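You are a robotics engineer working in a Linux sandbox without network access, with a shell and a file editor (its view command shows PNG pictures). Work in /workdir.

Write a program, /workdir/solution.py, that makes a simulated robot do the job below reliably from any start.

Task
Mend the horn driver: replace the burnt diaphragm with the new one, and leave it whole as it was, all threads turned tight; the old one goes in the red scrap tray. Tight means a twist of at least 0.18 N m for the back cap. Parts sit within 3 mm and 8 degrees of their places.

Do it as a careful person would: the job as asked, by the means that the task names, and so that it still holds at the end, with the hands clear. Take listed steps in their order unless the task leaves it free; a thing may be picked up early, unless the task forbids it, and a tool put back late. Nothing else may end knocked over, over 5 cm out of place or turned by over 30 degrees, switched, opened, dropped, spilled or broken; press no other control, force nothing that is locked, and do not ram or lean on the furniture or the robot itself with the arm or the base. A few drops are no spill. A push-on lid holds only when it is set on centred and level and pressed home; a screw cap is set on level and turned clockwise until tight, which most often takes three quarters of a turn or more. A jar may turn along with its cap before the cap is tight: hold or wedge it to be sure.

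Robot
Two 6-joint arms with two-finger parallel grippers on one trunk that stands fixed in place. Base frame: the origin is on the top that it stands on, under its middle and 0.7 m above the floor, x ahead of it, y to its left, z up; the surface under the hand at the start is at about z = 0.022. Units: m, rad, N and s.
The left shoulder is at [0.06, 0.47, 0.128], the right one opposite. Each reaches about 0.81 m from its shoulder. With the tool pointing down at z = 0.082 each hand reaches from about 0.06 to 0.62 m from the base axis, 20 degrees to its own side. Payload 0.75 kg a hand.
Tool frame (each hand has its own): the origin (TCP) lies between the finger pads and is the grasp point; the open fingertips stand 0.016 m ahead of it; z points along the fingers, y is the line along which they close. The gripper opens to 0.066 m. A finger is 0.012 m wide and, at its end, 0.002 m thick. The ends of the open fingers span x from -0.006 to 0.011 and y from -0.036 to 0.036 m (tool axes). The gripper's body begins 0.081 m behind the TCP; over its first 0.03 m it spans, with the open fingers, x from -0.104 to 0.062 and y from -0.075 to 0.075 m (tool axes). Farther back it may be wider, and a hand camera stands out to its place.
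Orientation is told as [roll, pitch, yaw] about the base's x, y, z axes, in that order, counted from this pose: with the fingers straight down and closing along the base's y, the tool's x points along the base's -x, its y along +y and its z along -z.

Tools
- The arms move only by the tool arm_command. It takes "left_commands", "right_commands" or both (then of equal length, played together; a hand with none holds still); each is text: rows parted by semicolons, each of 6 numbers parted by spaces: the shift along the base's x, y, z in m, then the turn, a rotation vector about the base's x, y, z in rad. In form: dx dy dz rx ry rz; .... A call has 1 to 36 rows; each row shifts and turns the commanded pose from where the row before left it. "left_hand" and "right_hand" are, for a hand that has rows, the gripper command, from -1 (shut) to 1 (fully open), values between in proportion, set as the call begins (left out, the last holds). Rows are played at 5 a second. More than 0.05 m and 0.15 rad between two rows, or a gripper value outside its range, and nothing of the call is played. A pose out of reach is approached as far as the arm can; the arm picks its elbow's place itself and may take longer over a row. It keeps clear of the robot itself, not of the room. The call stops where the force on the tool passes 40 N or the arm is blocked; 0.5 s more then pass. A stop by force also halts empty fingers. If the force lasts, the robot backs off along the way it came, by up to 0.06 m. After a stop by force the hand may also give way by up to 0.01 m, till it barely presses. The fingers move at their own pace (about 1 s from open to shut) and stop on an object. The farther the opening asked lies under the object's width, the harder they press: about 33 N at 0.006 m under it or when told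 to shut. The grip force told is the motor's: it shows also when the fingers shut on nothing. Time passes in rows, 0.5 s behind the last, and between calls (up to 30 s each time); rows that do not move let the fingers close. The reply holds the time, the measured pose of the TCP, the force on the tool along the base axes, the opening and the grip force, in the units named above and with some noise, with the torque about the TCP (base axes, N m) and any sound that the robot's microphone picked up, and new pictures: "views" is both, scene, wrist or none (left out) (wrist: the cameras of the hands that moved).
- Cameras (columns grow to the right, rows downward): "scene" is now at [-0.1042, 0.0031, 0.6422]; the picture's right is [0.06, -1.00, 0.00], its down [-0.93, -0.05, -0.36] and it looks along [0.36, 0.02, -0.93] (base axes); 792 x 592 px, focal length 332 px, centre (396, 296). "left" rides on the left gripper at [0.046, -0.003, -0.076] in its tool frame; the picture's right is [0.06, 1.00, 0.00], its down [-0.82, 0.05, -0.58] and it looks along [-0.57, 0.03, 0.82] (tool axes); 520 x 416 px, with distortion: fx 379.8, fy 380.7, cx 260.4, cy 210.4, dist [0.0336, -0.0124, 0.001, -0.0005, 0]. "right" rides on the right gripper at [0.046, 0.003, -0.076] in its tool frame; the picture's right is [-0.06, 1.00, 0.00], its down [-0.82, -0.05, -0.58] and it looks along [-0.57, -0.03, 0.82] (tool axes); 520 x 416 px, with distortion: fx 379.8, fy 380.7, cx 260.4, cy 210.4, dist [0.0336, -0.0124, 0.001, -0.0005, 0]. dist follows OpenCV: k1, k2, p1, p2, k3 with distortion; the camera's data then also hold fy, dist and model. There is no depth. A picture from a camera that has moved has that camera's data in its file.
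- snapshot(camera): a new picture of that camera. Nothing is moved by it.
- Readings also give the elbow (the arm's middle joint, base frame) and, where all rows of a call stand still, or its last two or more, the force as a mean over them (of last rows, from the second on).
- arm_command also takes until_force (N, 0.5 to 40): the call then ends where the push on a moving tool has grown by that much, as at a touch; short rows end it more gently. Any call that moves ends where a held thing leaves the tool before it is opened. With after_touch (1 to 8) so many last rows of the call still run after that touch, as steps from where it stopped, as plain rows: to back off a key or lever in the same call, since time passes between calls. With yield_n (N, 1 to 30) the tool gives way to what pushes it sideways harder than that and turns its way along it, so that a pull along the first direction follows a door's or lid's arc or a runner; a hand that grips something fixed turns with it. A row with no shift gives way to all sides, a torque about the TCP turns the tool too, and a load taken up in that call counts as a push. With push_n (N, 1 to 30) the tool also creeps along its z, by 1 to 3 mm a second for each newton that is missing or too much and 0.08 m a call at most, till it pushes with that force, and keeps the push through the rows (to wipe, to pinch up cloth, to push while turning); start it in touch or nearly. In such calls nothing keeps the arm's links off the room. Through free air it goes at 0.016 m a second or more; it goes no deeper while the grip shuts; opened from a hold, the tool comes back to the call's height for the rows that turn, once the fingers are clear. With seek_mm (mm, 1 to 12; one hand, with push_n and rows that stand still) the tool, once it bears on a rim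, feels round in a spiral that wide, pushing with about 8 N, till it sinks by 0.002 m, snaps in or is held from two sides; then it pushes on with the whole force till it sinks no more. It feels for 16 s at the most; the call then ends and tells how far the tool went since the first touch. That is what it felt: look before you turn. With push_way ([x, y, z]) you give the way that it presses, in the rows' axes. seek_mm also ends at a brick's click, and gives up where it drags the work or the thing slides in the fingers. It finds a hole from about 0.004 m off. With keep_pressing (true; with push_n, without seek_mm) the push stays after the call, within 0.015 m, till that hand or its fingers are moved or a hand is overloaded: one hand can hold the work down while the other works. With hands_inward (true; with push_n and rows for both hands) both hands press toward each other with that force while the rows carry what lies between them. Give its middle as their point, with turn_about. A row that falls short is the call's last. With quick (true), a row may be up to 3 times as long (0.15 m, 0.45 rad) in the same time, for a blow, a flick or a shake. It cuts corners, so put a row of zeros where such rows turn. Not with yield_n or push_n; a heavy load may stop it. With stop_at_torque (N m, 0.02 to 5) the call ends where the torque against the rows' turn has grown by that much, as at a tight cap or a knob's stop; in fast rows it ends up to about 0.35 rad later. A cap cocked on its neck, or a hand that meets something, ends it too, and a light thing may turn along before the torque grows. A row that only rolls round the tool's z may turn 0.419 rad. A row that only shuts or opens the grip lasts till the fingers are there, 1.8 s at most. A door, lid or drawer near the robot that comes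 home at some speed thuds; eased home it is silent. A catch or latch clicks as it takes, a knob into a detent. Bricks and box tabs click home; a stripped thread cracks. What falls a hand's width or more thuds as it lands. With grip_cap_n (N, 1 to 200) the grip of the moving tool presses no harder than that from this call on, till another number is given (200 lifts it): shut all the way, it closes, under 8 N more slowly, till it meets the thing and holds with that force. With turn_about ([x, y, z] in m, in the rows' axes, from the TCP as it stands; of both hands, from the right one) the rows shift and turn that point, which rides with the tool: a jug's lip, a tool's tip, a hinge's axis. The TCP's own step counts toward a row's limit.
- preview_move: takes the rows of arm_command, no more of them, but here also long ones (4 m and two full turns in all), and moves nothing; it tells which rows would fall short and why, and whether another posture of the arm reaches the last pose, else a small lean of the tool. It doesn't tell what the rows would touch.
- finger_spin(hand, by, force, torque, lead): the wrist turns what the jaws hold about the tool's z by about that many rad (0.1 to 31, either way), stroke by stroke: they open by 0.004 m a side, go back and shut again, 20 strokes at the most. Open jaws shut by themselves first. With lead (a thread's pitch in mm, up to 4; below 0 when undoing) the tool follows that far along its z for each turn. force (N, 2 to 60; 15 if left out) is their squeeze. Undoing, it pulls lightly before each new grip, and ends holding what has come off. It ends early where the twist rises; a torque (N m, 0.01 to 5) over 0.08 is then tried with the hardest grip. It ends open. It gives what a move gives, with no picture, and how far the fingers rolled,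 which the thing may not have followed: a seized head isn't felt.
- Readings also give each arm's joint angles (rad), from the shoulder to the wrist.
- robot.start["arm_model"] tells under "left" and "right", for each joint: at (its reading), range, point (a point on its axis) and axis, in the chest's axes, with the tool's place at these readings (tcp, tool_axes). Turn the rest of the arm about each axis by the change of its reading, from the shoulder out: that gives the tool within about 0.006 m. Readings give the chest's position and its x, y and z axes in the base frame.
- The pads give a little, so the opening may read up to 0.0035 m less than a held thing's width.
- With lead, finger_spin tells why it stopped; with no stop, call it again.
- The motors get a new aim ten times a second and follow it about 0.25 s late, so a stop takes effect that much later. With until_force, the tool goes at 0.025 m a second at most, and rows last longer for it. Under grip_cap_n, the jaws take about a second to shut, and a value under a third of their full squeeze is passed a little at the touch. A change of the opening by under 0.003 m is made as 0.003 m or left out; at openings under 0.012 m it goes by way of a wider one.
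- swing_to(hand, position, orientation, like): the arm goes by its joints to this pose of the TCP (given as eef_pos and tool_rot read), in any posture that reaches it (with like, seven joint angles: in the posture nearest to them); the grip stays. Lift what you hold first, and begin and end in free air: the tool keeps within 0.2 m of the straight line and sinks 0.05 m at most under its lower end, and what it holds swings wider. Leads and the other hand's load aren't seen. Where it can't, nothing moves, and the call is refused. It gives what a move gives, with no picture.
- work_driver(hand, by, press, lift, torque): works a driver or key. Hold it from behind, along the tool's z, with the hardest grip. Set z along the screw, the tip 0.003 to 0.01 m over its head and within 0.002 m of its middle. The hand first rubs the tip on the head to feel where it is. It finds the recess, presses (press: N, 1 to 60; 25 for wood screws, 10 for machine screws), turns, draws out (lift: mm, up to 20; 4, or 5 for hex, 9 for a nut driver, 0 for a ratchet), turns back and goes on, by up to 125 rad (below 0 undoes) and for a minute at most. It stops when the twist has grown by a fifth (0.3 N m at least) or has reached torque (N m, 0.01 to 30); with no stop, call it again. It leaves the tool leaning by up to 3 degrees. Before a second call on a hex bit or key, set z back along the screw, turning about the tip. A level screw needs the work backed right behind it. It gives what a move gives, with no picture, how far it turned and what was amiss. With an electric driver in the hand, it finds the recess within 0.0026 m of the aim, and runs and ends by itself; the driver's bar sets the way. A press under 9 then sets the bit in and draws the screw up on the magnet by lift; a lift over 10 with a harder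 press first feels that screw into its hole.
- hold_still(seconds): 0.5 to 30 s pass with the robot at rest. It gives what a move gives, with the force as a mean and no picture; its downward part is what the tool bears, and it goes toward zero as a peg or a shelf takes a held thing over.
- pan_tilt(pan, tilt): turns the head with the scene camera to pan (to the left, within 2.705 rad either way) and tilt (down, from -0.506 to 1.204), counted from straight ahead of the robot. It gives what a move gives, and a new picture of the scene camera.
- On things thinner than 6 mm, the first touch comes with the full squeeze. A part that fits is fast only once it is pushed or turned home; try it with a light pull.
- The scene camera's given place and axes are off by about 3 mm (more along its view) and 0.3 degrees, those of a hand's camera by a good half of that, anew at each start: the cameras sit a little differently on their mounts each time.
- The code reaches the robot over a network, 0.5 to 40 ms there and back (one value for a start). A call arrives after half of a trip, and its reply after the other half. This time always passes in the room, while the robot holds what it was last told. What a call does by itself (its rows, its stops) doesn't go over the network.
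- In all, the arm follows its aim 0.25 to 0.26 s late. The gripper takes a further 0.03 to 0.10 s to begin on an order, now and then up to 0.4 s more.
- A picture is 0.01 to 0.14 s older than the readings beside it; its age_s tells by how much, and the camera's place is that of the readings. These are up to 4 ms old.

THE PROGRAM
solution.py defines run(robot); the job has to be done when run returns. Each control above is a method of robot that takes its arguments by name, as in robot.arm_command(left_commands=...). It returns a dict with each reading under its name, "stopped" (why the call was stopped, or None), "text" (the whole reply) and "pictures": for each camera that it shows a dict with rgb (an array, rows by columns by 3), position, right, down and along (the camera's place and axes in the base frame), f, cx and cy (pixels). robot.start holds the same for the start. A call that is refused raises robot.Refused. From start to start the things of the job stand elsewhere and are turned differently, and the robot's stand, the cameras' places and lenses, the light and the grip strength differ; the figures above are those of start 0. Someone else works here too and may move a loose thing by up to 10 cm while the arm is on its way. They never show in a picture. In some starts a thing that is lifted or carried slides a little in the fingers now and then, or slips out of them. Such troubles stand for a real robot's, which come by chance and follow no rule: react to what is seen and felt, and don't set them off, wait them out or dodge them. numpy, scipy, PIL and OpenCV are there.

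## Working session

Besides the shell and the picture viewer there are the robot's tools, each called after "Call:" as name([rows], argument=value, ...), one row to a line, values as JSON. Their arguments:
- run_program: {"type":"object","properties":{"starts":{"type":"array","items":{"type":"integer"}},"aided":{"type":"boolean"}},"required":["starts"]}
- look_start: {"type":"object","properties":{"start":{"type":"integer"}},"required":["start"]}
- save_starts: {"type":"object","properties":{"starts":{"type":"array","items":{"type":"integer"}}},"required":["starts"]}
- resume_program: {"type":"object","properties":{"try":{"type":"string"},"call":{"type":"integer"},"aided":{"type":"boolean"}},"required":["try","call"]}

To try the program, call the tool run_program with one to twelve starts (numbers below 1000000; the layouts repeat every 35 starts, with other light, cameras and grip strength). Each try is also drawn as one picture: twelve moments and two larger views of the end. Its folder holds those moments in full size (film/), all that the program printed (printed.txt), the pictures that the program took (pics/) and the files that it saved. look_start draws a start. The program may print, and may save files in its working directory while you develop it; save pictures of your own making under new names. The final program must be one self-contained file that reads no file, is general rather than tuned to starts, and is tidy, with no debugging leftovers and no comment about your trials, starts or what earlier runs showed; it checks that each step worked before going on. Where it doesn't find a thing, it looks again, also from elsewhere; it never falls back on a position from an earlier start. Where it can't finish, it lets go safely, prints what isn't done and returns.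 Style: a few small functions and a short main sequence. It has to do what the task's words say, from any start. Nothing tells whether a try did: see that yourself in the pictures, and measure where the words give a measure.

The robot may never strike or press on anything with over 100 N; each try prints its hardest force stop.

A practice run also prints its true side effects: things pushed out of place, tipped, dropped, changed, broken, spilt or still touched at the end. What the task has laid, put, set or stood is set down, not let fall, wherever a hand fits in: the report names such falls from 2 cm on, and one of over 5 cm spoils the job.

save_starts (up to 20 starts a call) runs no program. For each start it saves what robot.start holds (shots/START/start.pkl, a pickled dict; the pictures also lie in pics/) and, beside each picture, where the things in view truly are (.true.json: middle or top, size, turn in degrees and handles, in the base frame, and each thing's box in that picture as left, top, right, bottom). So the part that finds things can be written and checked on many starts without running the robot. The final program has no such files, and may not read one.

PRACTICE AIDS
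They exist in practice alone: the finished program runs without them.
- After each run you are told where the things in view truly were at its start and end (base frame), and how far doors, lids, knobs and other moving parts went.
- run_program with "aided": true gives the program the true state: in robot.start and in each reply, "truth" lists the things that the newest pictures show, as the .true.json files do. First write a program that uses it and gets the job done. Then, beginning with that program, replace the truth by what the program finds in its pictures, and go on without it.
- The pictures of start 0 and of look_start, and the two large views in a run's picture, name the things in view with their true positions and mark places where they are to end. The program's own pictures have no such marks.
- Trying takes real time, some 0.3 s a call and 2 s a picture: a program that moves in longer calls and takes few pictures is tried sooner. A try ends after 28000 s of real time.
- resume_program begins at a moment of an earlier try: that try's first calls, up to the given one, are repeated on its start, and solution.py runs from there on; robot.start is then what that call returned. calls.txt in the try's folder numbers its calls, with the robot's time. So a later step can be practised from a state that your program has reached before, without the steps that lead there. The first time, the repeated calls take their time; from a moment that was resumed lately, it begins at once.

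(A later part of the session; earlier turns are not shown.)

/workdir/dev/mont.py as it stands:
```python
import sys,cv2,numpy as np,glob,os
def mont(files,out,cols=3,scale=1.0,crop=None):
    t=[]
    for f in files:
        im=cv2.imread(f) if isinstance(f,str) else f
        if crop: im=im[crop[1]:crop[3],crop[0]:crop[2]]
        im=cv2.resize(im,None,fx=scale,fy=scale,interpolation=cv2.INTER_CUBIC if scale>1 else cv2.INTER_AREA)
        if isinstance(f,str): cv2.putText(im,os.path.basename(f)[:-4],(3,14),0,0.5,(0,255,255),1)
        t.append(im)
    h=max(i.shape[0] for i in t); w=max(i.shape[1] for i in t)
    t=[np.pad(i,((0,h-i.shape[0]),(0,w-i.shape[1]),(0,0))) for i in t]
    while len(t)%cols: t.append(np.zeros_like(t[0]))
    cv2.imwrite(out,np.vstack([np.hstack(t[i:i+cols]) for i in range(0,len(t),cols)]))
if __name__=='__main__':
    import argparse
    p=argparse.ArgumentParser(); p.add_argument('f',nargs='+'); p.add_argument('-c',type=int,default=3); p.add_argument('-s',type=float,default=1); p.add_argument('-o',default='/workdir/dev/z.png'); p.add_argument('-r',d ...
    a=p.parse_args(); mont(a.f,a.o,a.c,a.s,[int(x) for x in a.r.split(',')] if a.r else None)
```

```bash
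cd /workdir; awk '/see back/{q=$0; sub(/.* q /,"",q); q=q+0; if(q<0.55)next} /^## |!!|^ +T |see back|GRIP|TURN/' runs/028_start8/log.txt | cut -c1-170 | awk 'NR>24' | head -120; ls runs/028_start8/*.png
```

```text
   69 see back cap q 0.86 [143.6 3.5 83.6] tilt[7.3 22.2] yaw -0.003 moved [-0.0 0.6 -0.0]
      T back cap [0.159, 0.006, 0.114] 20.0 0
!! STAGED DROP back cap [162.6 9.1 91.2] tilt[5.2 6.8] yaw 0.033
      T back cap [0.224, 0.075, 0.023] 117.0 180
!! TROUBLE staged: the held thing left the tool
## free_hand
## regain back cap
## survey
      T clamp ring [0.14, 0.0, 0.069] -90.0 0
      T burnt diaphragm [0.14, 0.0, 0.059] -90.0 0
## find back cap
## sightings back cap [162.4 9.5 91.6]
   89 see back cap1.5707963267948966 q 0.60 [179.7 0.0 53.2] tilt[16.4 0.2] yaw -3.139 moved [36.7 -3.6 2.2]
   89 see back cap1.5707963267948966 q 0.58 [179.5 0.4 52.5] tilt[27.7 0.3] yaw -3.139 moved [-0.2 0.4 -0.7]
## sightings back cap [240.0 82.0 0.0]
   96 see back cap3.141592653589793 q 0.64 [232.8 82.6 -3.1] tilt[-16.7 -25.6] yaw 0.042 moved [-7.2 0.6 -5.1]
   96 see back cap3.141592653589793 q 0.68 [233.1 82.8 -3.5] tilt[-28.0 -36.1] yaw 0.042 moved [0.3 0.3 -0.4]
   96 see back cap2.17 q 0.58 [227.2 74.9 -1.5] tilt[-2.7 -1.4] yaw -2.214 moved [-12.8 -7.1 -3.5]
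   96 see back cap2.17 q 0.61 [227.0 74.9 -2.1] tilt[-3.8 -2.3] yaw -2.233 moved [-0.2 -0.0 -0.6]
## turn_up back cap 3.14 back cap
## pick back cap 3.14
   GRIP -3.1 -3.14 0.6 1.0078
   103 see back cap3.141592653589793 q 0.85 [232.5 71.0 6.3] tilt[-52.7 -15.3] yaw 0.041 moved [-0.6 -11.8 9.8]
   GRIP -3.1 -3.14 0.6 1.0048
   107 see back cap3.141592653589793 q 0.89 [233.4 70.8 6.5] tilt[-55.1 -12.3] yaw 0.041 moved [0.9 -0.2 0.2]
   113 see back cap3.141592653589793 q 0.83 [231.1 69.9 6.4] tilt[-58.7 -13.3] yaw 0.041 moved [-2.3 -0.9 -0.2]
   117 see back cap3.141592653589793 q 0.82 [231.3 69.6 6.4] tilt[-64.2 -9.5] yaw 0.041 moved [0.2 -0.3 0.1]
      T back cap [0.224, 0.076, 0.023] 117.0 180
      T back cap [0.224, 0.073, 0.055] 117.0 179
   TURN [232.0 92.0] [ 1.57 -0.36] 1.9777659673659889
      T back cap [0.224, 0.069, 0.12] 116.0 179
      T back cap [0.234, 0.067, 0.125] -97.0 118
      T back cap [0.24, 0.101, 0.13] -107.0 92
      T back cap [0.239, 0.099, 0.129] -108.0 92
      T back cap [0.241, 0.103, 0.049] -107.0 92
      T back cap [0.243, 0.103, 0.051] -107.0 91
      T back cap [0.24, 0.105, 0.03] -106.0 92
      T back cap [0.242, 0.102, 0.035] -106.0 91
      T back cap [0.242, 0.105, 0.033] -105.0 91
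      T back cap [0.242, 0.103, 0.03] -106.0 90
## survey
## find back cap
## sightings back cap [232.0 92.0 0.0]
   151 see back cap1.5707963267948966 q 0.88 [236.9 110.5 -0.4] tilt[2.2 -0.8] yaw -0.298 moved [4.9 18.5 -2.4]
   151 see back cap1.5707963267948966 q 0.89 [236.7 110.6 -0.7] tilt[4.7 -2.1] yaw -0.301 moved [-0.1 0.0 -0.3]
   151 see back cap1.5707963267948966 q 0.56 [249.9 109.6 5.5] tilt[10.7 -4.6] yaw 2.841 moved [1.3 2.0 3.5]
## turn_up back cap 1.57 back cap
## pick back cap 1.57
   GRIP -0.3 0.0 0.0 1.008
   157 see back cap1.5707963267948966 q 0.91 [237.0 110.1 -1.0] tilt[1.4 0.0] yaw -0.303 moved [0.2 -0.5 -0.3]
   163 see back cap1.5707963267948966 q 0.89 [236.1 109.5 -0.4] tilt[3.2 -0.4] yaw -0.310 moved [-0.9 -0.6 0.6]
   166 see back cap1.5707963267948966 q 0.92 [236.6 109.5 -0.6] tilt[-2.3 -8.0] yaw -0.311 moved [0.5 0.0 -0.2]
      T back cap [0.242, 0.103, 0.03] -107.0 90
      T back cap [0.242, 0.104, 0.03] -106.0 91
      T back cap [0.244, 0.102, 0.062] -107.0 90
   TURN [232.0 92.0] [ 1.57 -2.32] 1.9922920367320511
      T back cap [0.243, 0.1, 0.132] -108.0 90
      T back cap [0.224, 0.085, 0.138] 138.0 90
      T back cap [0.223, 0.085, 0.137] 137.0 91
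      T back cap [0.226, 0.083, 0.06] 138.0 90
      T back cap [0.226, 0.083, 0.059] 138.0 91
      T back cap [0.226, 0.084, 0.041] 138.0 91
      T back cap [0.226, 0.084, 0.041] 139.0 91
      T back cap [0.227, 0.083, 0.032] 138.0 91
      T back cap [0.212, 0.051, 0.029] 158.0 157
## survey
## find back cap
## sightings back cap [232.0 92.0 0.0]
## sightings back cap [232.0 56.0 0.0]
## sightings back cap [196.0 50.0 0.0]
## sightings back cap [118.0 -28.0 0.0]
## sightings back cap [132.0 44.0 0.0]
## sightings back cap [142.9 3.6 0.0]
!! TROUBLE the back cap is nowhere to be seen
## free_hand
## regain back cap
## survey
## find back cap
## sightings back cap [232.0 92.0 0.0]
## sightings back cap [232.0 56.0 0.0]
## sightings back cap [196.0 50.0 0.0]
## sightings back cap [118.0 -28.0 0.0]
## sightings back cap [132.0 44.0 0.0]
## sightings back cap [143.0 3.7 0.0]
!! TROUBLE the back cap is nowhere to be seen
## free_hand
## regain back cap
## survey
## find back cap
## sightings back cap [232.0 92.0 0.0]
## sightings back cap [232.0 58.0 0.0]
## sightings back cap [116.0 -30.0 0.0]
## sightings back cap [196.0 50.0 0.0]
## sightings back cap [132.0 44.0 0.0]
## sightings back cap [143.0 3.7 0.0]
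!! TROUBLE the back cap is nowhere to be seen
## free_hand
## regain back cap
## survey
## find back cap
## sightings back cap [232.0 92.0 0.0]
## sightings back cap [232.0 56.0 0.0]
## sightings back cap [196.0 50.0 0.0]
## sightings back cap [116.0 -30.0 0.0]
## sightings back cap [132.0 44.0 0.0]
## sightings back cap [143.0 3.6 -0.0]
!! TROUBLE the back cap is nowhere to be seen
## free_hand
## regain back cap
## survey
## find back cap
## sightings back cap [232.0 92.0 0.0]
## sightings back cap [232.0 58.0 0.0]
## sightings back cap [116.0 -30.0 0.0]
## sightings back cap [196.0 50.0 0.0]
## sightings back cap [132.0 44.0 0.0]
## sightings back cap [143.1 3.6 0.0]
!! TROUBLE the back cap is nowhere to be seen
## free_hand
## regain back cap
runs/028_start8/film.png
runs/028_start8/fit006.png
runs/028_start8/fit012.png
runs/028_start8/fit017.png
runs/028_start8/fit024.png
runs/028_start8/fit030.png
runs/028_start8/fit041.png
runs/028_start8/fit058.png
runs/028_start8/fit061.png
runs/028_start8/fit063.png
runs/028_start8/fit069.png
runs/028_start8/fit077.png
runs/028_start8/fit083.png
runs/028_start8/fit089.png
runs/028_start8/fit096.png
runs/028_start8/fit103.png
runs/028_start8/fit107.png
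runs/028_start8/fit113.png
runs/028_start8/fit117.png
runs/028_start8/fit139.png
runs/028_start8/fit145.png
runs/028_start8/fit151.png
runs/028_start8/fit157.png
runs/028_start8/fit163.png
runs/028_start8/fit166.png
runs/028_start8/fit189.png
runs/028_start8/fit195.png
runs/028_start8/fit201.png
runs/028_start8/fit210.png
runs/028_start8/fit216.png
runs/028_start8/fit223.png
runs/028_start8/fit227.png
runs/028_start8/fit231.png
runs/028_start8/fit235.png
runs/028_start8/fit240.png
runs/028_start8/fit244.png
runs/028_start8/fit253.png
runs/028_start8/fit260.png
runs/028_start8/fit267.png
runs/028_start8/fit271.png
runs/028_start8/fit273.png
runs/028_start8/fit277.png
runs/028_start8/fit283.png
runs/028_start8/fit289.png
runs/028_start8/fit298.png
runs/028_start8/fit305.png
runs/028_start8/fit311.png
runs/028_start8/fit318.png
runs/028_start8/fit321.png
runs/028_start8/fit325.png
runs/028_start8/fit331.png
runs/028_start8/fit336.png
runs/028_start8/fit344.png
runs/028_start8/fit351.png
runs/028_start8/fit358.png
runs/028_start8/fit360.png
runs/028_start8/fit364.png
runs/028_start8/fit368.png
runs/028_start8/fit374.png
runs/028_start8/fit380.png
runs/028_start8/fit389.png
runs/028_start8/fit396.png
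runs/028_start8/fit402.png
runs/028_start8/fit408.png
runs/028_start8/fit412.png
runs/028_start8/fit416.png
runs/028_start8/fit422.png
runs/028_start8/fit428.png
runs/028_start8/fit437.png
runs/028_start8/fit443.png
runs/028_start8/fit448.png
runs/028_start8/fit452.png
runs/028_start8/fit456.png
runs/028_start8/fit460.png
runs/028_start8/fit466.png
runs/028_start8/fit472.png
runs/028_start8/fit480.png
runs/028_start8/fit487.png
runs/028_start8/fit494.png
runs/028_start8/fit498.png
runs/028_start8/fit500.png
```

```bash
cd /workdir; python dev/mont.py runs/028_start8/fit151.png runs/028_start8/fit166.png runs/028_start8/fit195.png runs/028_start8/fit201.png runs/028_start8/fit210.png runs/028_start8/fit216.png -c 3 -s 1; grep -nE '^1(6[6-9]|7[0-9]|8[0-9]) |TURN|^ +T back' runs/028_start8/log.txt | sed -n 28,70p | cut -c1-220
```

```text
488:169 278s l d[1.3 -1.6 1.4 -5.1 -2.3 1.4] -> [238.5 106.1 38.6] [-40.2 -28.3] -0.302 F -0.1 -2.0 -1.4 Mz 0.0 w 0.0659 0.1 
489:170 279s l d[0.1 0.9 -0.5 1.9 0.9 1.0] -> [239.0 107.8 37.5] [-38.6 -29.9] -0.302 F -0.7 0.8 -2.1 Mz -0.03 w 0.0659 0.1 
490:171 280s l d[-0.3 -1.0 -0.0 -3.5 -1.5 -1.9] -> [239.1 106.5 37.7] [-40.9 -23.9] -0.302 F 1.5 -2.7 -1.5 Mz 0.0 w 0.0659 0.1 
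492:172 282s l d[0.0 0.0 0.0 0.0 0.0 0.0] hand=-0.09 -> [238.9 106.7 38.0] [-39.0 -24.5] -0.302 F 0.2 -0.9 0.9 Mz -0.03 w 0.0592 25.6 
493:      T back cap [0.242, 0.104, 0.03] -106.0 91
494:173 284s l d[0.0 0.0 30.0 0.9 -2.3 2.8] -> [240.8 104.5 69.7] [-46.1 -17.2] -0.298 F 1.6 -3.0 -0.5 Mz 0.02 w 0.0592 25.8 
495:      T back cap [0.244, 0.102, 0.062] -107.0 90
496:   TURN [232.0 92.0] [ 1.57 -2.32] 1.9922920367320511
497:174 289s l d[0.0 0.0 70.5 2.0 -4.5 0.0] -> [240.9 103.8 139.2] [-51.1 -22.8] -0.302 F 3.1 -4.9 -0.7 Mz 0.02 w 0.0592 26.1 
498:      T back cap [0.243, 0.1, 0.132] -108.0 90
499:175 292s l d[-6.9 -14.7 1.0 102.9 63.0 -2007.5] -> [233.7 91.6 145.3] [-10.5 -50.9] -2.299 F -2.0 4.1 -1.4 Mz 0.03 w 0.0592 26.6 
500:      T back cap [0.224, 0.085, 0.138] 138.0 90
501:176 293s l d[-0.0 1.4 4.9 -12.5 -3.9 3.2] -> [233.0 91.2 144.8] [-13.6 -53.8] -2.306 F -1.0 0.8 -2.4 Mz 0.02 w 0.0592 25.8 
502:      T back cap [0.223, 0.085, 0.137] 137.0 91
503:177 294s l d[1.0 -2.2 -86.2 -18.5 -29.6 -7.5] -> [233.8 88.5 68.0] [-44.6 -14.7] -2.312 F 0.2 -0.4 1.6 Mz 0.0 w 0.0592 25.9 
504:      T back cap [0.226, 0.083, 0.06] 138.0 90
505:178 295s l d[1.4 -1.9 8.3 -17.9 -6.3 1.8] -> [234.0 88.8 66.7] [-46.1 -14.7] -2.313 F -0.7 0.4 -1.5 Mz -0.05 w 0.0592 25.9 
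506:      T back cap [0.226, 0.083, 0.059] 138.0 91
507:179 297s l d[-0.1 0.0 -18.0 27.4 12.0 -0.6] -> [234.2 89.3 48.8] [-37.8 -44.0] -2.316 F -0.1 -0.9 -2.0 Mz -0.03 w 0.0592 25.9 
508:      T back cap [0.226, 0.084, 0.041] 138.0 91
509:180 298s l d[-0.3 -0.1 0.0 -0.3 -0.3 6.0] -> [234.2 89.4 49.0] [-36.9 -44.8] -2.311 F 0.0 1.7 -1.3 Mz -0.05 w 0.0592 26.0 
510:      T back cap [0.226, 0.084, 0.041] 139.0 91
511:181 300s l d[-0.3 -0.2 0.0 0.0 0.0 -0.8] -> [234.2 89.4 49.2] [-36.9 -44.8] -2.311 F -0.5 1.5 -2.0 Mz -0.04 w 0.0592 26.0 
513:182 302s l d[-0.4 -0.1 -11.2 -27.6 -9.7 -3.6] -> [234.3 88.7 39.4] [-48.2 -14.2] -2.311 F 0.9 -2.9 -1.0 Mz -0.01 w 0.0592 25.8 
514:      T back cap [0.227, 0.083, 0.032] 138.0 91
515:183 303s l d[0.0 0.0 0.0 0.0 0.0 0.0] hand=1.00 -> [234.3 88.7 39.5] [-48.2 -14.2] -2.311 F 0.7 -1.4 -1.7 Mz -0.02 w 0.0659 0.1 
516:      T back cap [0.212, 0.051, 0.029] 158.0 157
517:184 305s l d[0.0 0.0 35.0 1.0 -2.8 3.6] -> [235.6 86.8 75.3] [-52.6 -9.0] -2.305 F 0.7 -3.7 -0.7 Mz -0.01 w 0.0659 0.1 
518:185 307s l d[0.0 0.0 0.0 0.0 0.0 0.0] hand=1.00 -> [235.5 86.9 75.3] [-52.6 -9.0] -2.305 F 1.8 -3.6 1.4 Mz -0.03 w 0.0659 0.2 
520:186 311s l d[0.0 0.0 84.8 2.2 -5.6 0.3] -> [236.1 84.1 159.7] [-57.4 -11.5] -2.304 F 1.3 -2.5 0.0 Mz 0.03 w 0.0659 0.1 
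521:187 314s l d[-64.1 173.3 100.4 -26.6 -2.2 739.2] -> [170.6 255.4 265.2] [-59.0 -22.8] -1.574 F 0.4 -3.6 1.6 Mz -0.03 w 0.0659 0.1 
522:188 314s l d[1.4 -3.5 -2.0 7.1 1.5 -3.0] -> [171.6 255.8 264.0] [-60.9 -30.0] -1.569 F -0.7 2.4 -1.6 Mz 0.01 w 0.0659 0.2 
523:189 pan_tilt {'pan': 0.0, 'tilt': 1.2} None
```

View /workdir/dev/z.png

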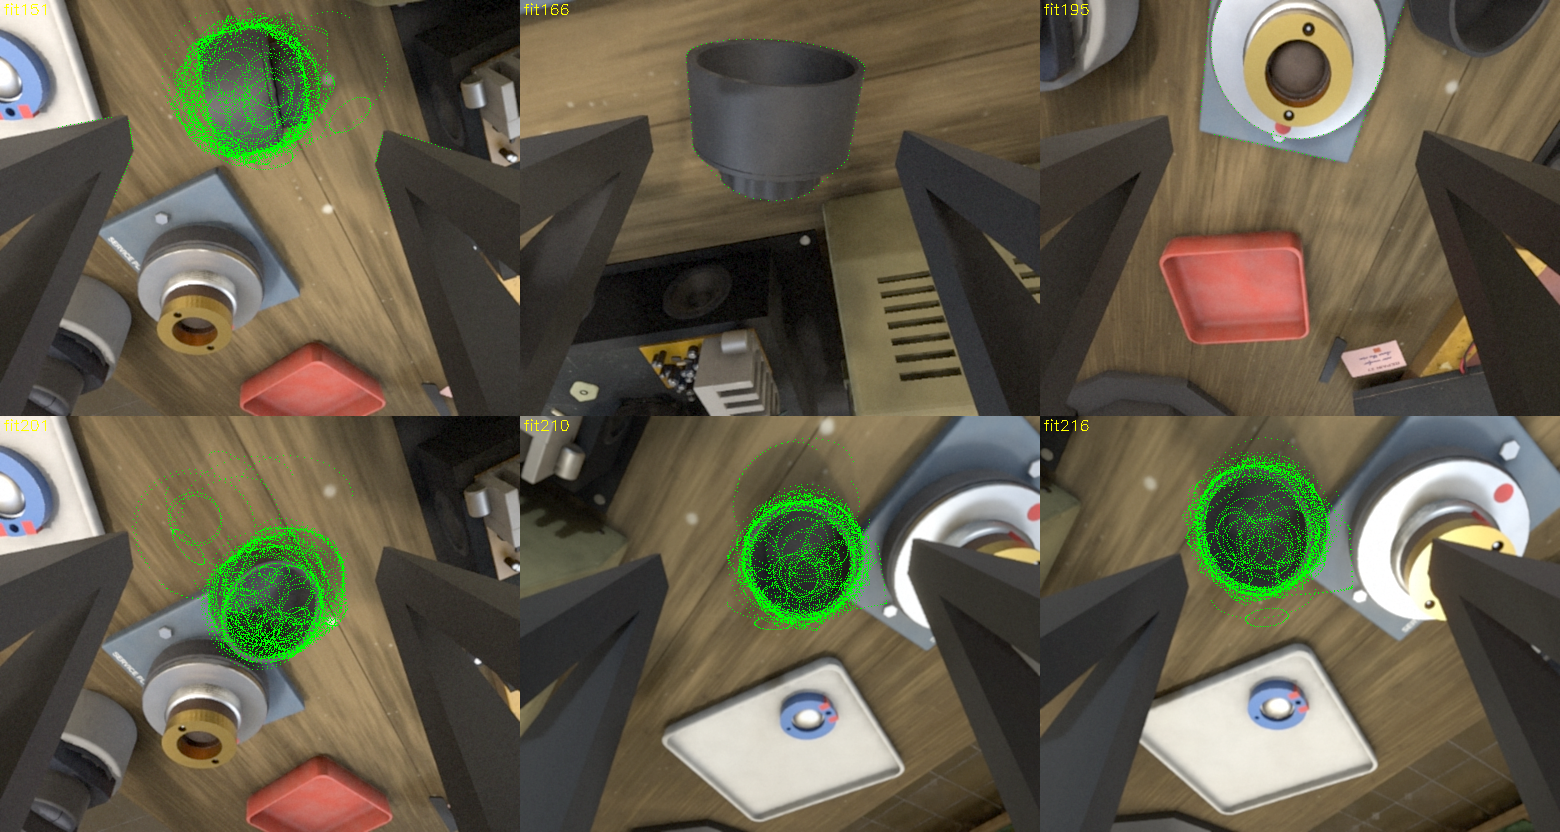

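```bash
cd /workdir; awk '/see /{q=$0; sub(/.* q /,"",q); q=q+0; if(q<0.6)next} {print}' runs/028_start6/log.txt | awk '/## turn_up new/{n++} n>=1 && n<=2' | cut -c1-200 | head -120
```

```text
## turn_up new diaphragm 3.14 new diaphragm
## pick new diaphragm 3.14
   GRIP 2.46 2.36 0.3 1.0052
358 533s r d[-26.8 32.4 0.3 -216.4 -206.4 321.0] -> [245.6 -42.8 153.8] [-250.9 191.4] 2.512 F -2.0 -6.1 -1.6 Mz 0.04 w 0.0661 0.0 
359 534s r d[0.3 -1.4 5.6 13.1 -2.3 -2.2] -> [246.1 -43.0 154.1] [-253.8 193.9] 2.511 F -0.5 -0.4 -0.7 Mz 0.02 w 0.0661 0.1 
360 535s r d[1.6 1.3 -67.1 -7.6 -1.6 -6.8] -> [247.9 -40.8 98.7] [-256.0 176.6] 2.499 F 0.4 0.9 2.0 Mz -0.04 w 0.0661 0.1 
361 535s r d[-0.1 1.6 9.1 18.5 -4.0 0.3] -> [247.8 -41.7 98.4] [-256.0 179.6] 2.501 F -0.4 -2.7 -0.8 Mz 0.02 w 0.0661 0.0 
362 538s r d[0.0 0.2 -21.3 -32.0 8.1 -15.2] -> [248.3 -42.3 74.8] [-249.6 218.1] 2.496 F 0.4 2.7 -0.5 Mz -0.04 w 0.0661 0.0 
363 539s r d[-0.6 0.8 2.0 -0.1 -0.7 -0.2] -> [248.7 -41.2 78.2] [-247.8 217.1] 2.492 F 0.0 -1.4 -0.1 Mz 0.0 w 0.0661 0.0 
364 540s r d[-1.1 -0.5 -0.8 -3.0 0.9 1.9] -> [248.9 -41.8 76.7] [-249.1 218.5] 2.491 F 0.9 0.6 -0.8 Mz 0.03 w 0.0661 0.0 
   miss [-1.2 0.1 0.3 11.9 -1.9 18.2] at [249.0 -39.6 77.7]
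   365 see new diaphragm3.141592653589793 q 0.99 [252.3 -42.1 1.3] tilt[-2.6 4.0] yaw 0.106 moved [0.9 0.4 1.2]
366 543s r d[-0.3 0.5 -38.5 12.9 4.6 14.6] -> [247.9 -41.7 37.3] [-248.6 202.5] 2.508 F 0.7 3.9 -1.4 Mz -0.02 w 0.0661 0.0 
367 544s r d[0.6 0.2 0.6 -1.3 -10.2 1.7] -> [248.5 -42.0 37.7] [-252.8 203.1] 2.505 F 1.5 2.4 -0.4 Mz -0.03 w 0.0661 0.0 
368 546s r d[0.2 0.6 0.5 2.1 -0.6 0.0] -> [249.4 -41.2 38.7] [-256.3 201.5] 2.503 F 0.3 1.9 0.1 Mz 0.04 w 0.0661 0.1 
   miss [-0.8 -0.1 -0.5 -1.8 3.0 2.0] at [249.5 -39.0 39.7]
   369 see new diaphragm3.141592653589793 q 0.99 [252.4 -41.8 1.0] tilt[6.0 -3.6] yaw 0.106 moved [0.1 0.3 -0.3]
370 547s r d[-0.7 0.3 0.0 0.0 0.0 1.6] -> [248.4 -40.9 38.8] [-256.9 200.7] 2.506 F 0.3 1.0 -1.2 Mz 0.03 w 0.0661 0.0 
   miss [0.2 -0.1 -0.9 -1.8 3.1 -1.0] at [248.5 -38.7 39.8]
   371 see new diaphragm3.141592653589793 q 0.99 [252.3 -42.1 1.0] tilt[4.7 -4.6] yaw 0.106 moved [-0.1 -0.2 0.0]
372 549s r d[0.1 -0.3 -21.8 -1.6 4.9 -2.5] -> [247.1 -42.0 16.8] [-250.5 203.1] 2.51 F 0.5 1.1 -0.3 Mz -0.01 w 0.0661 0.2 
373 551s r d[1.4 0.7 -0.2 5.8 -0.8 -1.0] -> [248.6 -41.6 16.9] [-251.7 199.8] 2.508 F 0.2 1.8 1.7 Mz -0.01 w 0.0661 0.0 
   miss [-0.1 0.4 0.1 -2.8 -2.6 -2.2] at [248.7 -39.4 17.9]
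374 552s r d[0.0 0.0 0.0 0.0 0.0 0.0] hand=-0.09 -> [248.7 -41.4 17.1] [-252.3 199.0] 2.508 F 1.5 -0.3 1.0 Mz -0.02 w 0.0459 21.3 
375 555s r d[0.0 0.0 30.0 -1.0 -6.8 4.7] -> [249.5 -40.8 47.3] [-259.3 197.5] 2.506 F 1.3 4.6 -0.6 Mz -0.03 w 0.0459 20.4 
      T new diaphragm [0.25, -0.043, 0.035] -84.0 180
   TURN [244.0 -52.0] [3.14 2.33] 1.9711957651262342
376 557s r d[-8.8 -10.0 -21.2 -3.6 -0.8 -130.1] -> [239.6 -51.5 26.0] [-234.7 233.0] 2.375 F 0.7 -0.1 -0.3 Mz 0.02 w 0.0459 20.7 
      T new diaphragm [0.239, -0.054, 0.014] -92.0 179
377 558s r d[1.1 0.6 -0.2 3.1 1.0 6.2] -> [239.6 -51.6 26.2] [-232.9 233.6] 2.382 F 0.3 -1.0 -1.0 Mz -0.04 w 0.0459 20.9 
      T new diaphragm [0.239, -0.054, 0.014] -91.0 179
378 560s r d[1.1 0.7 -0.2 5.4 -0.8 -0.6] -> [241.3 -51.2 26.0] [-232.9 229.4] 2.382 F -0.1 -0.9 -1.1 Mz -0.04 w 0.0459 21.3 
      T new diaphragm [0.241, -0.054, 0.014] -91.0 180
   miss [-0.6 0.4 0.0 -2.4 -0.2 -5.7] at [241.4 -49.0 27.0]
379 562s r d[-0.5 0.4 -10.9 -5.9 0.9 -10.7] -> [241.3 -49.8 16.9] [-233.6 228.7] 2.376 F -0.3 -2.4 1.5 Mz 0.01 w 0.0459 21.1 
      T new diaphragm [0.241, -0.052, 0.005] -92.0 180
380 563s r d[0.0 0.0 0.0 0.0 0.0 0.0] hand=0.82 -> [244.5 -50.0 17.3] [-235.0 227.2] 2.367 F 1.7 1.1 0.6 Mz -0.03 w 0.0596 0.0 
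381 566s r d[0.0 0.0 35.0 -1.1 -7.0 5.7] -> [242.7 -48.3 50.5] [-238.4 230.5] 2.379 F 0.7 3.3 -0.1 Mz 0.01 w 0.0599 0.0 
382 567s r d[0.0 0.0 0.0 0.0 0.0 0.0] hand=1.00 -> [242.7 -48.2 50.4] [-239.8 229.1] 2.379 F 2.2 3.0 -0.4 Mz -0.03 w 0.0658 0.1 
## survey
383 573s r d[0.0 0.0 108.7 0.0 0.0 0.0] -> [242.8 -45.8 156.2] [-238.1 233.5] 2.375 F 1.7 7.9 1.7 Mz -0.02 w 0.0658 0.0 
384 575s r d[-72.9 -216.4 102.8 299.1 112.7 -754.4] -> [169.5 -259.9 269.1] [-45.2 25.9] 1.617 F 1.5 3.0 1.1 Mz 0.01 w 0.0658 0.0 
385 576s r d[1.5 3.5 -2.0 -7.0 1.6 2.9] -> [169.6 -260.3 268.8] [-43.1 26.3] 1.611 F -0.5 -1.5 -0.1 Mz 0.03 w 0.0658 0.0 
386 pan_tilt {'pan': 0.0, 'tilt': 1.2} None
scene driver [143.9 -48.7 0.0] tilt[0.0 0.0] yaw -0.002 0.87890625
387 581s r d[-25.8 209.4 -104.8 4.4 20.0 -197.5] -> [146.8 -55.7 157.7] [-14.5 42.8] 1.413 F -1.6 -5.2 -1.1 Mz -0.02 w 0.0658 0.1 
388 582s r d[0.6 -2.7 5.1 6.6 -2.8 -0.8] -> [147.4 -54.9 158.4] [-16.8 41.1] 1.414 F -0.4 -2.4 -1.8 Mz 0.01 w 0.0658 0.0 
389 583s r d[-3.6 4.0 5.6 11.7 -2.7 0.2] -> [142.3 -50.3 167.8] [-19.6 29.5] 1.412 F 1.2 1.4 1.2 Mz -0.02 w 0.0658 0.0 
390 584s r d[1.5 -0.6 -3.8 0.8 0.1 2.2] -> [143.4 -49.8 163.2] [-20.4 24.5] 1.412 F -1.4 -0.9 -0.8 Mz -0.01 w 0.0658 0.1 
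391 586s r d[0.4 -1.1 0.0 -4.8 0.9 -1.6] -> [143.6 -49.9 163.2] [-20.4 24.5] 1.414 F -0.4 1.6 1.1 Mz 0.0 w 0.0658 0.1 
   miss [0.2 -1.0 0.8 -3.3 2.9 0.1] at [143.7 -47.7 164.2]
   392 see driver q 0.91 [144.3 -49.2 -0.6] tilt[-0.9 -2.3] yaw -0.005 moved [0.4 -0.5 -0.6]
## find new diaphragm
## sightings new diaphragm [244.0 -52.0 0.0]
393 588s r d[119.9 -34.3 -4.7 -16.1 21.4 778.6] -> [262.5 -87.3 160.7] [-4.2 26.5] 2.19 F -2.1 -5.7 -1.7 Mz 0.02 w 0.0658 0.0 
394 588s r d[-1.7 -0.7 5.2 12.2 -4.7 0.8] -> [262.1 -87.5 161.5] [0.2 27.2] 2.192 F -0.3 0.3 -0.2 Mz 0.0 w 0.0658 0.1 
395 590s r d[1.3 3.1 -12.9 14.8 -25.4 2.5] -> [263.7 -83.7 149.4] [-27.2 8.8] 2.192 F 1.9 2.4 0.1 Mz -0.07 w 0.0658 0.1 
396 592s r d[-0.3 -0.7 -0.9 -2.8 1.4 0.0] -> [263.2 -84.6 148.3] [-25.4 11.3] 2.194 F -0.6 -1.0 -1.9 Mz 0.04 w 0.0658 0.1 
   miss [0.3 0.4 0.2 -14.0 7.5 -0.7] at [263.0 -81.6 149.8]
   397 see new diaphragm q 0.68 [243.7 -51.7 1.3] tilt[-8.9 26.6] yaw -0.028 moved [-0.3 0.3 -0.7]
## turn_up new diaphragm 3.14 new diaphragm
## pick new diaphragm 3.14
   GRIP 2.33 2.36 0.3 1.0039
398 593s r d[-22.6 33.4 0.2 -245.8 -185.6 168.3] -> [239.3 -52.8 153.0] [-227.4 216.0] 2.369 F -1.0 -6.9 -1.0 Mz 0.02 w 0.0658 0.1 
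399 594s r d[0.2 -1.4 5.4 13.0 -2.3 -2.3] -> [239.6 -52.9 153.8] [-229.9 218.9] 2.368 F 1.0 -1.7 -0.2 Mz -0.02 w 0.0658 0.1 
400 595s r d[1.0 1.6 -66.1 -12.1 0.6 -3.9] -> [240.6 -49.9 96.2] [-231.1 213.6] 2.367 F 0.5 -1.0 -0.2 Mz -0.02 w 0.0658 0.1 
401 595s r d[0.1 1.5 8.8 18.5 -4.0 -0.2] -> [240.9 -50.2 95.6] [-231.3 217.5] 2.365 F -0.3 -2.3 -1.4 Mz 0.03 w 0.0658 0.1 
402 597s r d[-0.5 -1.0 -17.9 -14.2 4.6 -3.6] -> [240.5 -50.9 79.3] [-226.6 226.3] 2.363 F 0.3 -0.8 -0.4 Mz 0.03 w 0.0658 0.1 
403 599s r d[-0.2 -0.4 -1.5 0.1 0.5 1.5] -> [240.0 -52.0 77.0] [-226.3 226.6] 2.365 F -0.1 1.2 -0.2 Mz 0.06 w 0.0658 0.1 
404 600s r d[0.5 0.7 0.7 1.3 0.7 5.3] -> [241.3 -50.9 78.7] [-227.3 224.3] 2.369 F -0.4 2.0 0.9 Mz -0.08 w 0.0658 0.1 
   miss [-0.7 -0.4 -1.0 -6.8 -1.6 -2.9] at [241.1 -47.9 80.2]
   405 see new diaphragm3.141592653589793 q 1.00 [244.0 -50.7 1.9] tilt[-0.5 9.2] yaw -0.028 moved [0.3 0.9 0.6]
406 601s r d[-0.4 0.6 -30.4 -6.7 -1.9 -2.9] -> [241.9 -48.6 56.0] [-229.9 212.2] 2.361 F 0.1 0.8 1.2 Mz -0.02 w 0.0658 0.0 
407 602s r d[0.9 2.1 8.8 18.4 -4.1 -1.6] -> [241.6 -49.5 55.7] [-229.1 217.0] 2.361 F -0.1 -0.8 -1.3 Mz -0.01 w 0.0658 0.1 
408 604s r d[-0.7 -0.6 -17.3 -23.7 5.9 -9.8] -> [241.1 -49.7 40.2] [-223.7 234.7] 2.363 F -0.2 -0.9 -1.1 Mz 0.03 w 0.0658 0.2 
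409 605s r d[-0.3 -0.5 -1.9 0.7 0.7 2.0] -> [240.9 -50.0 39.2] [-224.5 236.5] 2.361 F 0.2 1.2 0.0 Mz -0.02 w 0.0658 0.1 
   miss [-0.0 -0.3 -0.9 3.6 -2.5 7.6] at [240.7 -47.0 40.7]
   410 see new diaphragm3.141592653589793 q 1.00 [244.4 -50.2 1.5] tilt[5.4 -0.9] yaw -0.028 moved [0.4 0.5 -0.4]
411 607s r d[0.4 0.2 -1.3 4.1 -0.2 1.3] -> [240.9 -50.3 36.9] [-224.4 231.2] 2.363 F 0.8 1.5 -0.6 Mz -0.02 w 0.0658 0.0 
412 608s r d[0.2 0.7 0.6 2.3 -0.7 0.0] -> [241.0 -49.6 37.9] [-225.4 230.2] 2.361 F -1.0 0.2 -1.2 Mz -0.01 w 0.0658 0.1 
413 609s r d[0.3 -0.1 0.0 -1.2 1.2 4.5] -> [241.1 -49.2 37.8] [-224.7 228.2] 2.361 F 0.6 2.7 0.0 Mz -0.03 w 0.0658 0.1 
   miss [0.2 -0.6 0.1 -4.6 -2.5 5.7] at [240.9 -46.2 39.3]
   414 see new diaphragm3.141592653589793 q 0.99 [244.3 -50.2 1.5] tilt[10.8 -7.1] yaw -0.028 moved [-0.1 -0.0 -0.0]
415 611s r d[0.1 -0.6 -20.9 -3.3 4.9 -0.2] -> [243.9 -51.1 18.1] [-222.1 233.7] 2.368 F 0.6 2.0 0.3 Mz 0.03 w 0.0658 0.0 
416 613s r d[-2.8 1.2 0.0 2.2 -2.3 -2.8] -> [243.9 -51.1 18.1] [-222.1 233.7] 2.368 F 2.0 0.7 1.0 Mz 0.04 w 0.0658 0.1 
417 614s r d[-2.8 1.2 0.0 2.2 -2.3 -2.8] -> [244.0 -51.4 18.2] [-224.1 234.2] 2.365 F 2.8 -1.3 0.1 Mz 0.19 w 0.0658 0.1 
   lag [-8.4 4.0 -1.3]
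418 615s r d[-2.8 1.6 -1.3 5.1 -1.3 4.0] -> [244.1 -50.9 18.3] [-225.8 232.6] 2.369 F 2.9 -0.4 4.5 Mz 0.15 w 0.0661 0.1 
   lag [-11.3 5.1 -2.7]
419 617s r d[-2.9 1.1 -1.4 4.0 -1.6 0.3] -> [244.2 -50.6 18.3] [-227.2 225.7] 2.372 F 3.2 -3.1 4.1 Mz 0.24 w 0.0658 0.0 
   lag [-14.3 5.8 -4.1]
420 618s r d[14.3 -5.8 4.1 0.0 0.0 0.0] -> [244.4 -50.4 18.3] [-228.2 224.7] 2.37 F 1.7 3.0 2.0 Mz 0.03 w 0.0658 0.1 
!! TROUBLE the hand is blocked
## free_hand
421 619s r d[0.0 0.0 0.0 0.0 0.0 0.0] hand=1.00 -> [244.7 -50.4 18.0] [-228.7 222.9] 2.369 F 1.7 3.3 0.6 Mz -0.02 w 0.0658 0.0 
## regain new diaphragm
## survey
422 626s r d[0.0 0.0 140.4 0.0 0.0 0.0] -> [245.5 -47.1 153.2] [-225.6 228.7] 2.365 F 3.4 8.5 2.0 Mz -0.04 w 0.0658 0.1 
423 629s r d[-75.3 -215.9 105.3 291.0 103.5 -747.4] -> [172.3 -260.1 268.5] [-45.6 19.6] 1.602 F 1.0 3.2 3.0 Mz 0.02 w 0.0658 0.1 
424 629s r d[1.5 3.5 -2.0 -7.0 1.7 2.9] -> [171.9 -260.2 268.2] [-42.6 19.7] 1.601 F -0.3 -0.3 0.9 Mz -0.03 w 0.0658 0.1 
425 pan_tilt {'pan': 0.0, 'tilt': 1.2} None
scene driver [143.9 -48.7 0.0] tilt[0.0 0.0] yaw -0.003 0.87109375
426 634s r d[-27.8 208.4 -104.7 0.0 19.8 -190.3] -> [143.9 -55.7 158.7] [-16.6 47.3] 1.409 F 0.1 -4.5 -1.7 Mz -0.02 w 0.0658 0.0 
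427 635s r d[0.7 -2.7 5.1 6.6 -2.7 -0.9] -> [144.4 -55.2 158.7] [-18.5 47.6] 1.407 F -0.2 0.3 -1.4 Mz 0.02 w 0.0658 0.1 
428 636s r d[-0.3 3.8 4.3 14.7 -2.8 2.3] -> [144.4 -52.3 161.8] [-22.7 35.1] 1.41 F -0.8 -0.6 -1.8 Mz 0.03 w 0.0658 0.1 
429 638s r d[-0.2 1.0 1.1 3.6 -0.7 1.0] -> [144.1 -51.0 162.4] [-23.7 28.2] 1.408 F 0.1 3.0 -0.7 Mz -0.01 w 0.0658 0.1 
430 639s r d[-0.1 -0.7 1.1 -4.0 0.7 -0.2] -> [143.4 -51.4 163.5] [-23.1 32.2] 1.408 F 0.3 2.1 -0.8 Mz 0.0 w 0.0658 0.1 
   miss [0.7 -0.4 -0.0 6.8 4.5 2.9] at [143.2 -48.4 165.0]
   431 see driver q 0.92 [143.8 -48.9 0.2] tilt[-0.5 1.9] yaw -0.000 moved [-0.1 -0.1 0.2]
## find new diaphragm
## sightings new diaphragm [244.3 -50.2 1.5]
432 641s r d[120.2 -30.8 -4.8 -12.2 27.4 787.7] -> [263.6 -84.1 164.6] [5.4 16.3] 2.201 F -2.1 -6.1 -0.9 Mz 0.01 w 0.0658 0.1 
433 642s r d[-1.3 -0.9 5.2 11.2 -6.6 1.1] -> [263.4 -83.6 165.1] [6.0 15.5] 2.203 F -0.5 -0.5 -0.8 Mz -0.02 w 0.0658 0.0 
434 644s r d[0.1 1.2 -16.4 0.0 -31.4 -6.0] -> [262.6 -82.1 150.9] [-27.7 14.5] 2.196 F 1.5 0.7 -0.1 Mz -0.02 w 0.0658 0.0 
435 645s r d[0.9 -0.3 -2.4 -4.9 2.5 -2.2] -> [263.0 -81.9 149.1] [-24.5 16.8] 2.197 F 0.2 0.6 -0.1 Mz 0.02 w 0.0658 0.1 
436 646s r d[0.6 -0.3 0.0 0.0 0.0 -1.6] -> [263.0 -82.2 149.1] [-24.8 19.1] 2.194 F -0.5 -0.8 -1.6 Mz -0.01 w 0.0658 0.0 
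   miss [0.6 -0.0 -0.4 -8.1 6.1 2.7] at [263.0 -79.3 150.4]
   437 see new diaphragm q 0.74 [244.0 -51.7 1.5] tilt[-14.9 23.1] yaw -0.024 moved [-0.3 -1.5 -0.5]
```

```bash
cd /workdir; grep -n -B32 -A3 'TROUBLE stopped in row 1 (left' runs/028_start19/log.txt | cut -c1-220; grep -n -B22 -A2 'TROUBLE the back cap is not where' runs/028_start6/log.txt | cut -c1-200
```

```text
488-   miss [-0.3 1.1 -0.6 6.5 -1.1 2.0] at [101.0 93.7 90.0]
489-   306 see new diaphragm q 0.94 [99.1 89.1 10.5] tilt[40.5 258.9] yaw -0.130 moved [-3.3 -1.2 -0.4]
490-307 453s l d[-3.7 0.4 -31.1 -15.9 -4.0 -6.9] -> [101.8 89.2 63.7] [-7.2 249.4] 2.951 F 0.6 -1.1 2.0 Mz 0.02 w 0.0655 0.0 
491-308 454s l d[1.1 -2.5 7.8 -18.8 -2.4 1.7] -> [101.7 88.8 63.4] [-8.5 252.6] 2.951 F 0.5 -3.8 -0.4 Mz -0.05 w 0.0655 0.0 
492-309 456s l d[-0.5 1.6 -16.9 14.1 1.0 -0.1] -> [101.9 91.1 47.2] [-5.9 242.4] 2.948 F 1.3 -4.2 -0.3 Mz -0.03 w 0.0655 0.1 
493-310 457s l d[-0.7 -0.1 0.0 0.0 0.0 -2.0] -> [101.6 91.1 47.2] [-4.3 242.0] 2.949 F -0.1 -1.4 -1.0 Mz 0.02 w 0.0655 0.1 
494-311 458s l d[-0.5 -0.1 0.0 0.0 0.0 -1.2] -> [100.9 90.9 47.1] [-4.3 242.0] 2.949 F -0.4 -1.8 -1.2 Mz 0.0 w 0.0655 0.1 
495-   miss [0.3 -0.4 -0.6 2.1 1.6 -5.3] at [97.0 94.5 49.5]
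496-   312 see new diaphragm q 0.91 [97.0 89.0 10.8] tilt[43.7 265.7] yaw -0.133 moved [-2.2 -0.1 0.3]
497-313 461s l d[-1.8 -0.4 -21.4 -3.0 -2.1 -3.6] -> [99.2 90.0 27.9] [-3.9 247.2] 2.944 F 0.3 -2.2 3.8 Mz 0.0 w 0.0658 0.3 
498-314 462s l d[0.0 0.7 -1.8 -5.4 -1.0 0.5] -> [99.1 90.2 28.0] [-6.1 256.5] 2.945 F -0.3 1.4 4.3 Mz 0.01 w 0.0655 0.0 
499-315 464s l d[-0.1 0.6 -2.2 5.8 0.7 0.0] -> [99.1 90.0 28.0] [-6.0 258.3] 2.946 F 0.3 3.6 9.6 Mz 0.0 w 0.0658 0.2 
500-316 465s l d[-0.1 0.6 -2.3 6.1 0.7 0.0] -> [99.1 90.0 27.9] [-6.4 256.4] 2.946 F 0.0 4.2 10.2 Mz 0.06 w 0.0655 0.1 
501-      T new diaphragm [0.101, 0.087, 0.016] -96.0 15
502-317 466s l d[-0.1 0.6 -2.2 5.8 0.7 0.0] -> [99.1 89.8 27.9] [-6.4 256.4] 2.946 F -1.1 4.1 14.8 Mz 0.01 w 0.0655 0.0 
503-   lag [-0.2 3.2 -10.7]
504-318 468s l d[-0.1 0.6 -2.3 6.0 0.7 0.0] -> [99.1 89.6 27.9] [-7.4 256.6] 2.946 F -1.5 5.7 19.3 Mz 0.11 w 0.0655 0.0 
505-   lag [-0.3 4.0 -13.0]
506-   miss [0.0 0.9 -2.1 10.1 9.3 -5.2] at [95.2 93.2 30.3]
507-   319 see new diaphragm q 0.88 [96.1 88.3 11.1] tilt[39.7 260.6] yaw -0.138 moved [-0.8 -0.8 0.4]
508-320 469s l d[-0.9 0.4 -1.8 4.7 0.5 -2.3] -> [99.4 89.4 27.9] [-9.7 255.1] 2.946 F 0.7 7.0 19.2 Mz 0.08 w 0.0653 0.0 
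509-321 470s l d[-1.2 0.4 -1.9 4.9 0.6 -3.0] -> [99.4 89.2 27.8] [-6.8 254.5] 2.946 F 0.0 8.1 25.0 Mz 0.12 w 0.0655 0.1 
510-322 472s l d[-1.2 0.9 -0.7 2.6 0.3 -2.9] -> [99.3 88.9 27.9] [-6.8 256.6] 2.944 F 0.1 6.3 27.8 Mz 0.04 w 0.0655 0.3 
511-      T new diaphragm [0.101, 0.086, 0.016] -96.0 15
512-323 473s l d[-1.1 1.2 -0.9 3.3 0.4 -2.6] -> [98.6 89.1 27.9] [-10.0 259.3] 2.943 F 1.5 6.1 25.8 Mz 0.03 w 0.0653 0.1 
513-      T new diaphragm [0.1, 0.086, 0.016] -96.0 15
514-324 474s l d[-0.4 1.1 -0.8 2.8 0.3 -0.8] -> [98.5 89.1 27.9] [-9.0 261.2] 2.941 F 2.2 2.4 26.1 Mz 0.04 w 0.0653 0.1 
515-325 476s l d[-0.2 0.6 -1.8 21.2 2.9 -0.6] -> [98.7 88.7 27.5] [-6.2 244.9] 2.939 F 1.7 4.3 27.1 Mz 0.05 w 0.065 0.0 
516-   lag [-4.8 5.4 -7.6]
517-   miss [-0.5 1.0 -1.4 3.2 3.6 -3.1] at [94.8 92.3 29.9]
518-326 477s l d[0.0 0.0 0.0 0.0 0.0 0.0] hand=-0.09 -> [100.1 95.0 25.3] [-3.5 219.6] 2.938 F 0.2 -1.8 3.0 Mz -0.01 w 0.0499 0.1 stopped in row 1 (left hand): the force on the tool passed its limit at 49 N (the readings
519-      T new diaphragm [0.101, 0.095, 0.014] -95.0 11
520:!! TROUBLE stopped in row 1 (left hand): the force on the tool passed its limit at 49 N (the readings are from after the stop); the commanded pose is now the measured one
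521-## free_hand
522-327 478s l d[0.0 0.0 0.0 0.0 0.0 0.0] hand=1.00 -> [99.9 93.7 27.2] [-3.3 223.8] 2.932 F 0.2 -2.0 1.5 Mz 0.01 w 0.0655 0.0  stops so far: 1, the hardest at 49 N
523-      T new diaphragm [0.101, 0.096, 0.014] -95.0 11
137-80 135s r d[-1.6 -0.4 6.5 12.6 -3.5 1.1] -> [254.8 8.1 161.5] [-0.5 29.8] 2.278 F -1.7 -4.4 -2.2 Mz -0.01 w 0.0655 0.1 
138-81 136s r d[-0.9 2.5 -12.9 -1.3 -16.4 8.8] -> [252.2 12.0 150.2] [-18.2 23.9] 2.288 F 1.2 5.3 2.0 Mz -0.01 w 0.0655 0.1 
139-82 138s r d[1.6 -1.6 -1.4 -4.3 1.6 -4.0] -> [253.0 9.9 147.2] [-16.2 32.3] 2.288 F -0.9 -3.1 -1.4 Mz -0.04 w 0.0655 0.2 
140-83 139s r d[0.9 0.7 1.4 4.6 -1.8 -1.1] -> [255.6 11.1 150.4] [-16.8 22.5] 2.284 F 1.0 1.1 2.1 Mz -0.01 w 0.0655 0.1 
141-   miss [-1.7 -0.5 -1.8 -4.7 -2.0 -1.2] at [255.4 13.7 151.8]
142-   84 see back cap q 0.72 [231.0 41.0 0.4] tilt[-0.0 -2.2] yaw 0.263 moved [-0.8 0.5 -1.6]
143-## set_aside back cap
144-## pick back cap
145-   GRIP 2.25 1.98 0.0 1.008
146-85 140s r d[-24.4 27.2 -1.8 -4.6 -2.2 0.5] -> [229.1 37.0 150.2] [-19.7 22.6] 2.286 F -3.1 -8.9 -2.8 Mz 0.04 w 0.0655 0.1 
147-86 141s r d[0.5 -1.0 6.8 12.8 -2.6 -0.8] -> [229.2 37.3 152.4] [-19.7 22.6] 2.286 F -2.3 -6.5 -2.3 Mz 0.02 w 0.0655 0.0 
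148-87 144s r d[2.0 1.2 -39.4 -13.1 3.9 0.2] -> [231.8 37.1 115.8] [-18.6 27.6] 2.284 F -1.4 -6.8 -2.3 Mz 0.02 w 0.0655 0.2 
149-88 145s r d[-0.6 1.2 -2.8 4.4 -1.4 2.2] -> [232.3 38.4 115.3] [-21.9 20.7] 2.283 F -1.1 -3.6 -1.3 Mz -0.03 w 0.0655 0.1 
150-89 146s r d[-1.2 -0.1 -2.3 -2.2 0.7 2.1] -> [230.2 38.6 112.0] [-22.4 22.9] 2.283 F -1.8 -4.4 -0.6 Mz 0.0 w 0.0655 0.0 
151-   miss [1.0 -0.3 1.0 -4.0 3.6 1.5] at [230.0 41.2 113.4]
152-   90 see back cap q 0.77 [231.4 40.7 0.1] tilt[-6.5 3.4] yaw 0.263 moved [0.4 -0.3 -0.2]
153-91 149s r d[1.4 -0.6 -39.2 3.0 -0.9 1.0] -> [231.9 38.6 74.3] [-25.2 15.2] 2.287 F 1.3 3.7 2.1 Mz -0.02 w 0.0655 0.1 
154-      T back cap [0.258, -0.002, 0.023] 38.0 0
155-92 150s r d[-0.3 -0.9 -1.2 -3.8 1.2 0.0] -> [231.1 36.0 71.0] [-21.7 24.9] 2.288 F -1.7 -3.5 -0.4 Mz 0.01 w 0.0655 0.0 
156-93 152s r d[0.6 1.7 2.1 6.8 -2.2 0.0] -> [231.9 38.3 73.4] [-25.2 15.2] 2.288 F 0.4 3.1 0.1 Mz 0.03 w 0.0655 0.0 
157-   miss [-0.3 -0.2 -0.6 -11.6 6.6 -3.5] at [231.7 40.9 74.8]
158-   94 see back cap q 0.07 [228.8 34.4 1.9] tilt[-7.2 4.5] yaw 0.263 moved [-2.6 -6.3 1.8]
159:!! TROUBLE the back cap is not where it should be
160-## free_hand
161-95 153s r d[0.0 0.0 0.0 0.0 0.0 0.0] hand=1.00 -> [231.9 38.2 73.2] [-25.2 15.2] 2.288 F 0.6 3.3 0.9 Mz 0.02 w 0.0655 0.1 
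```

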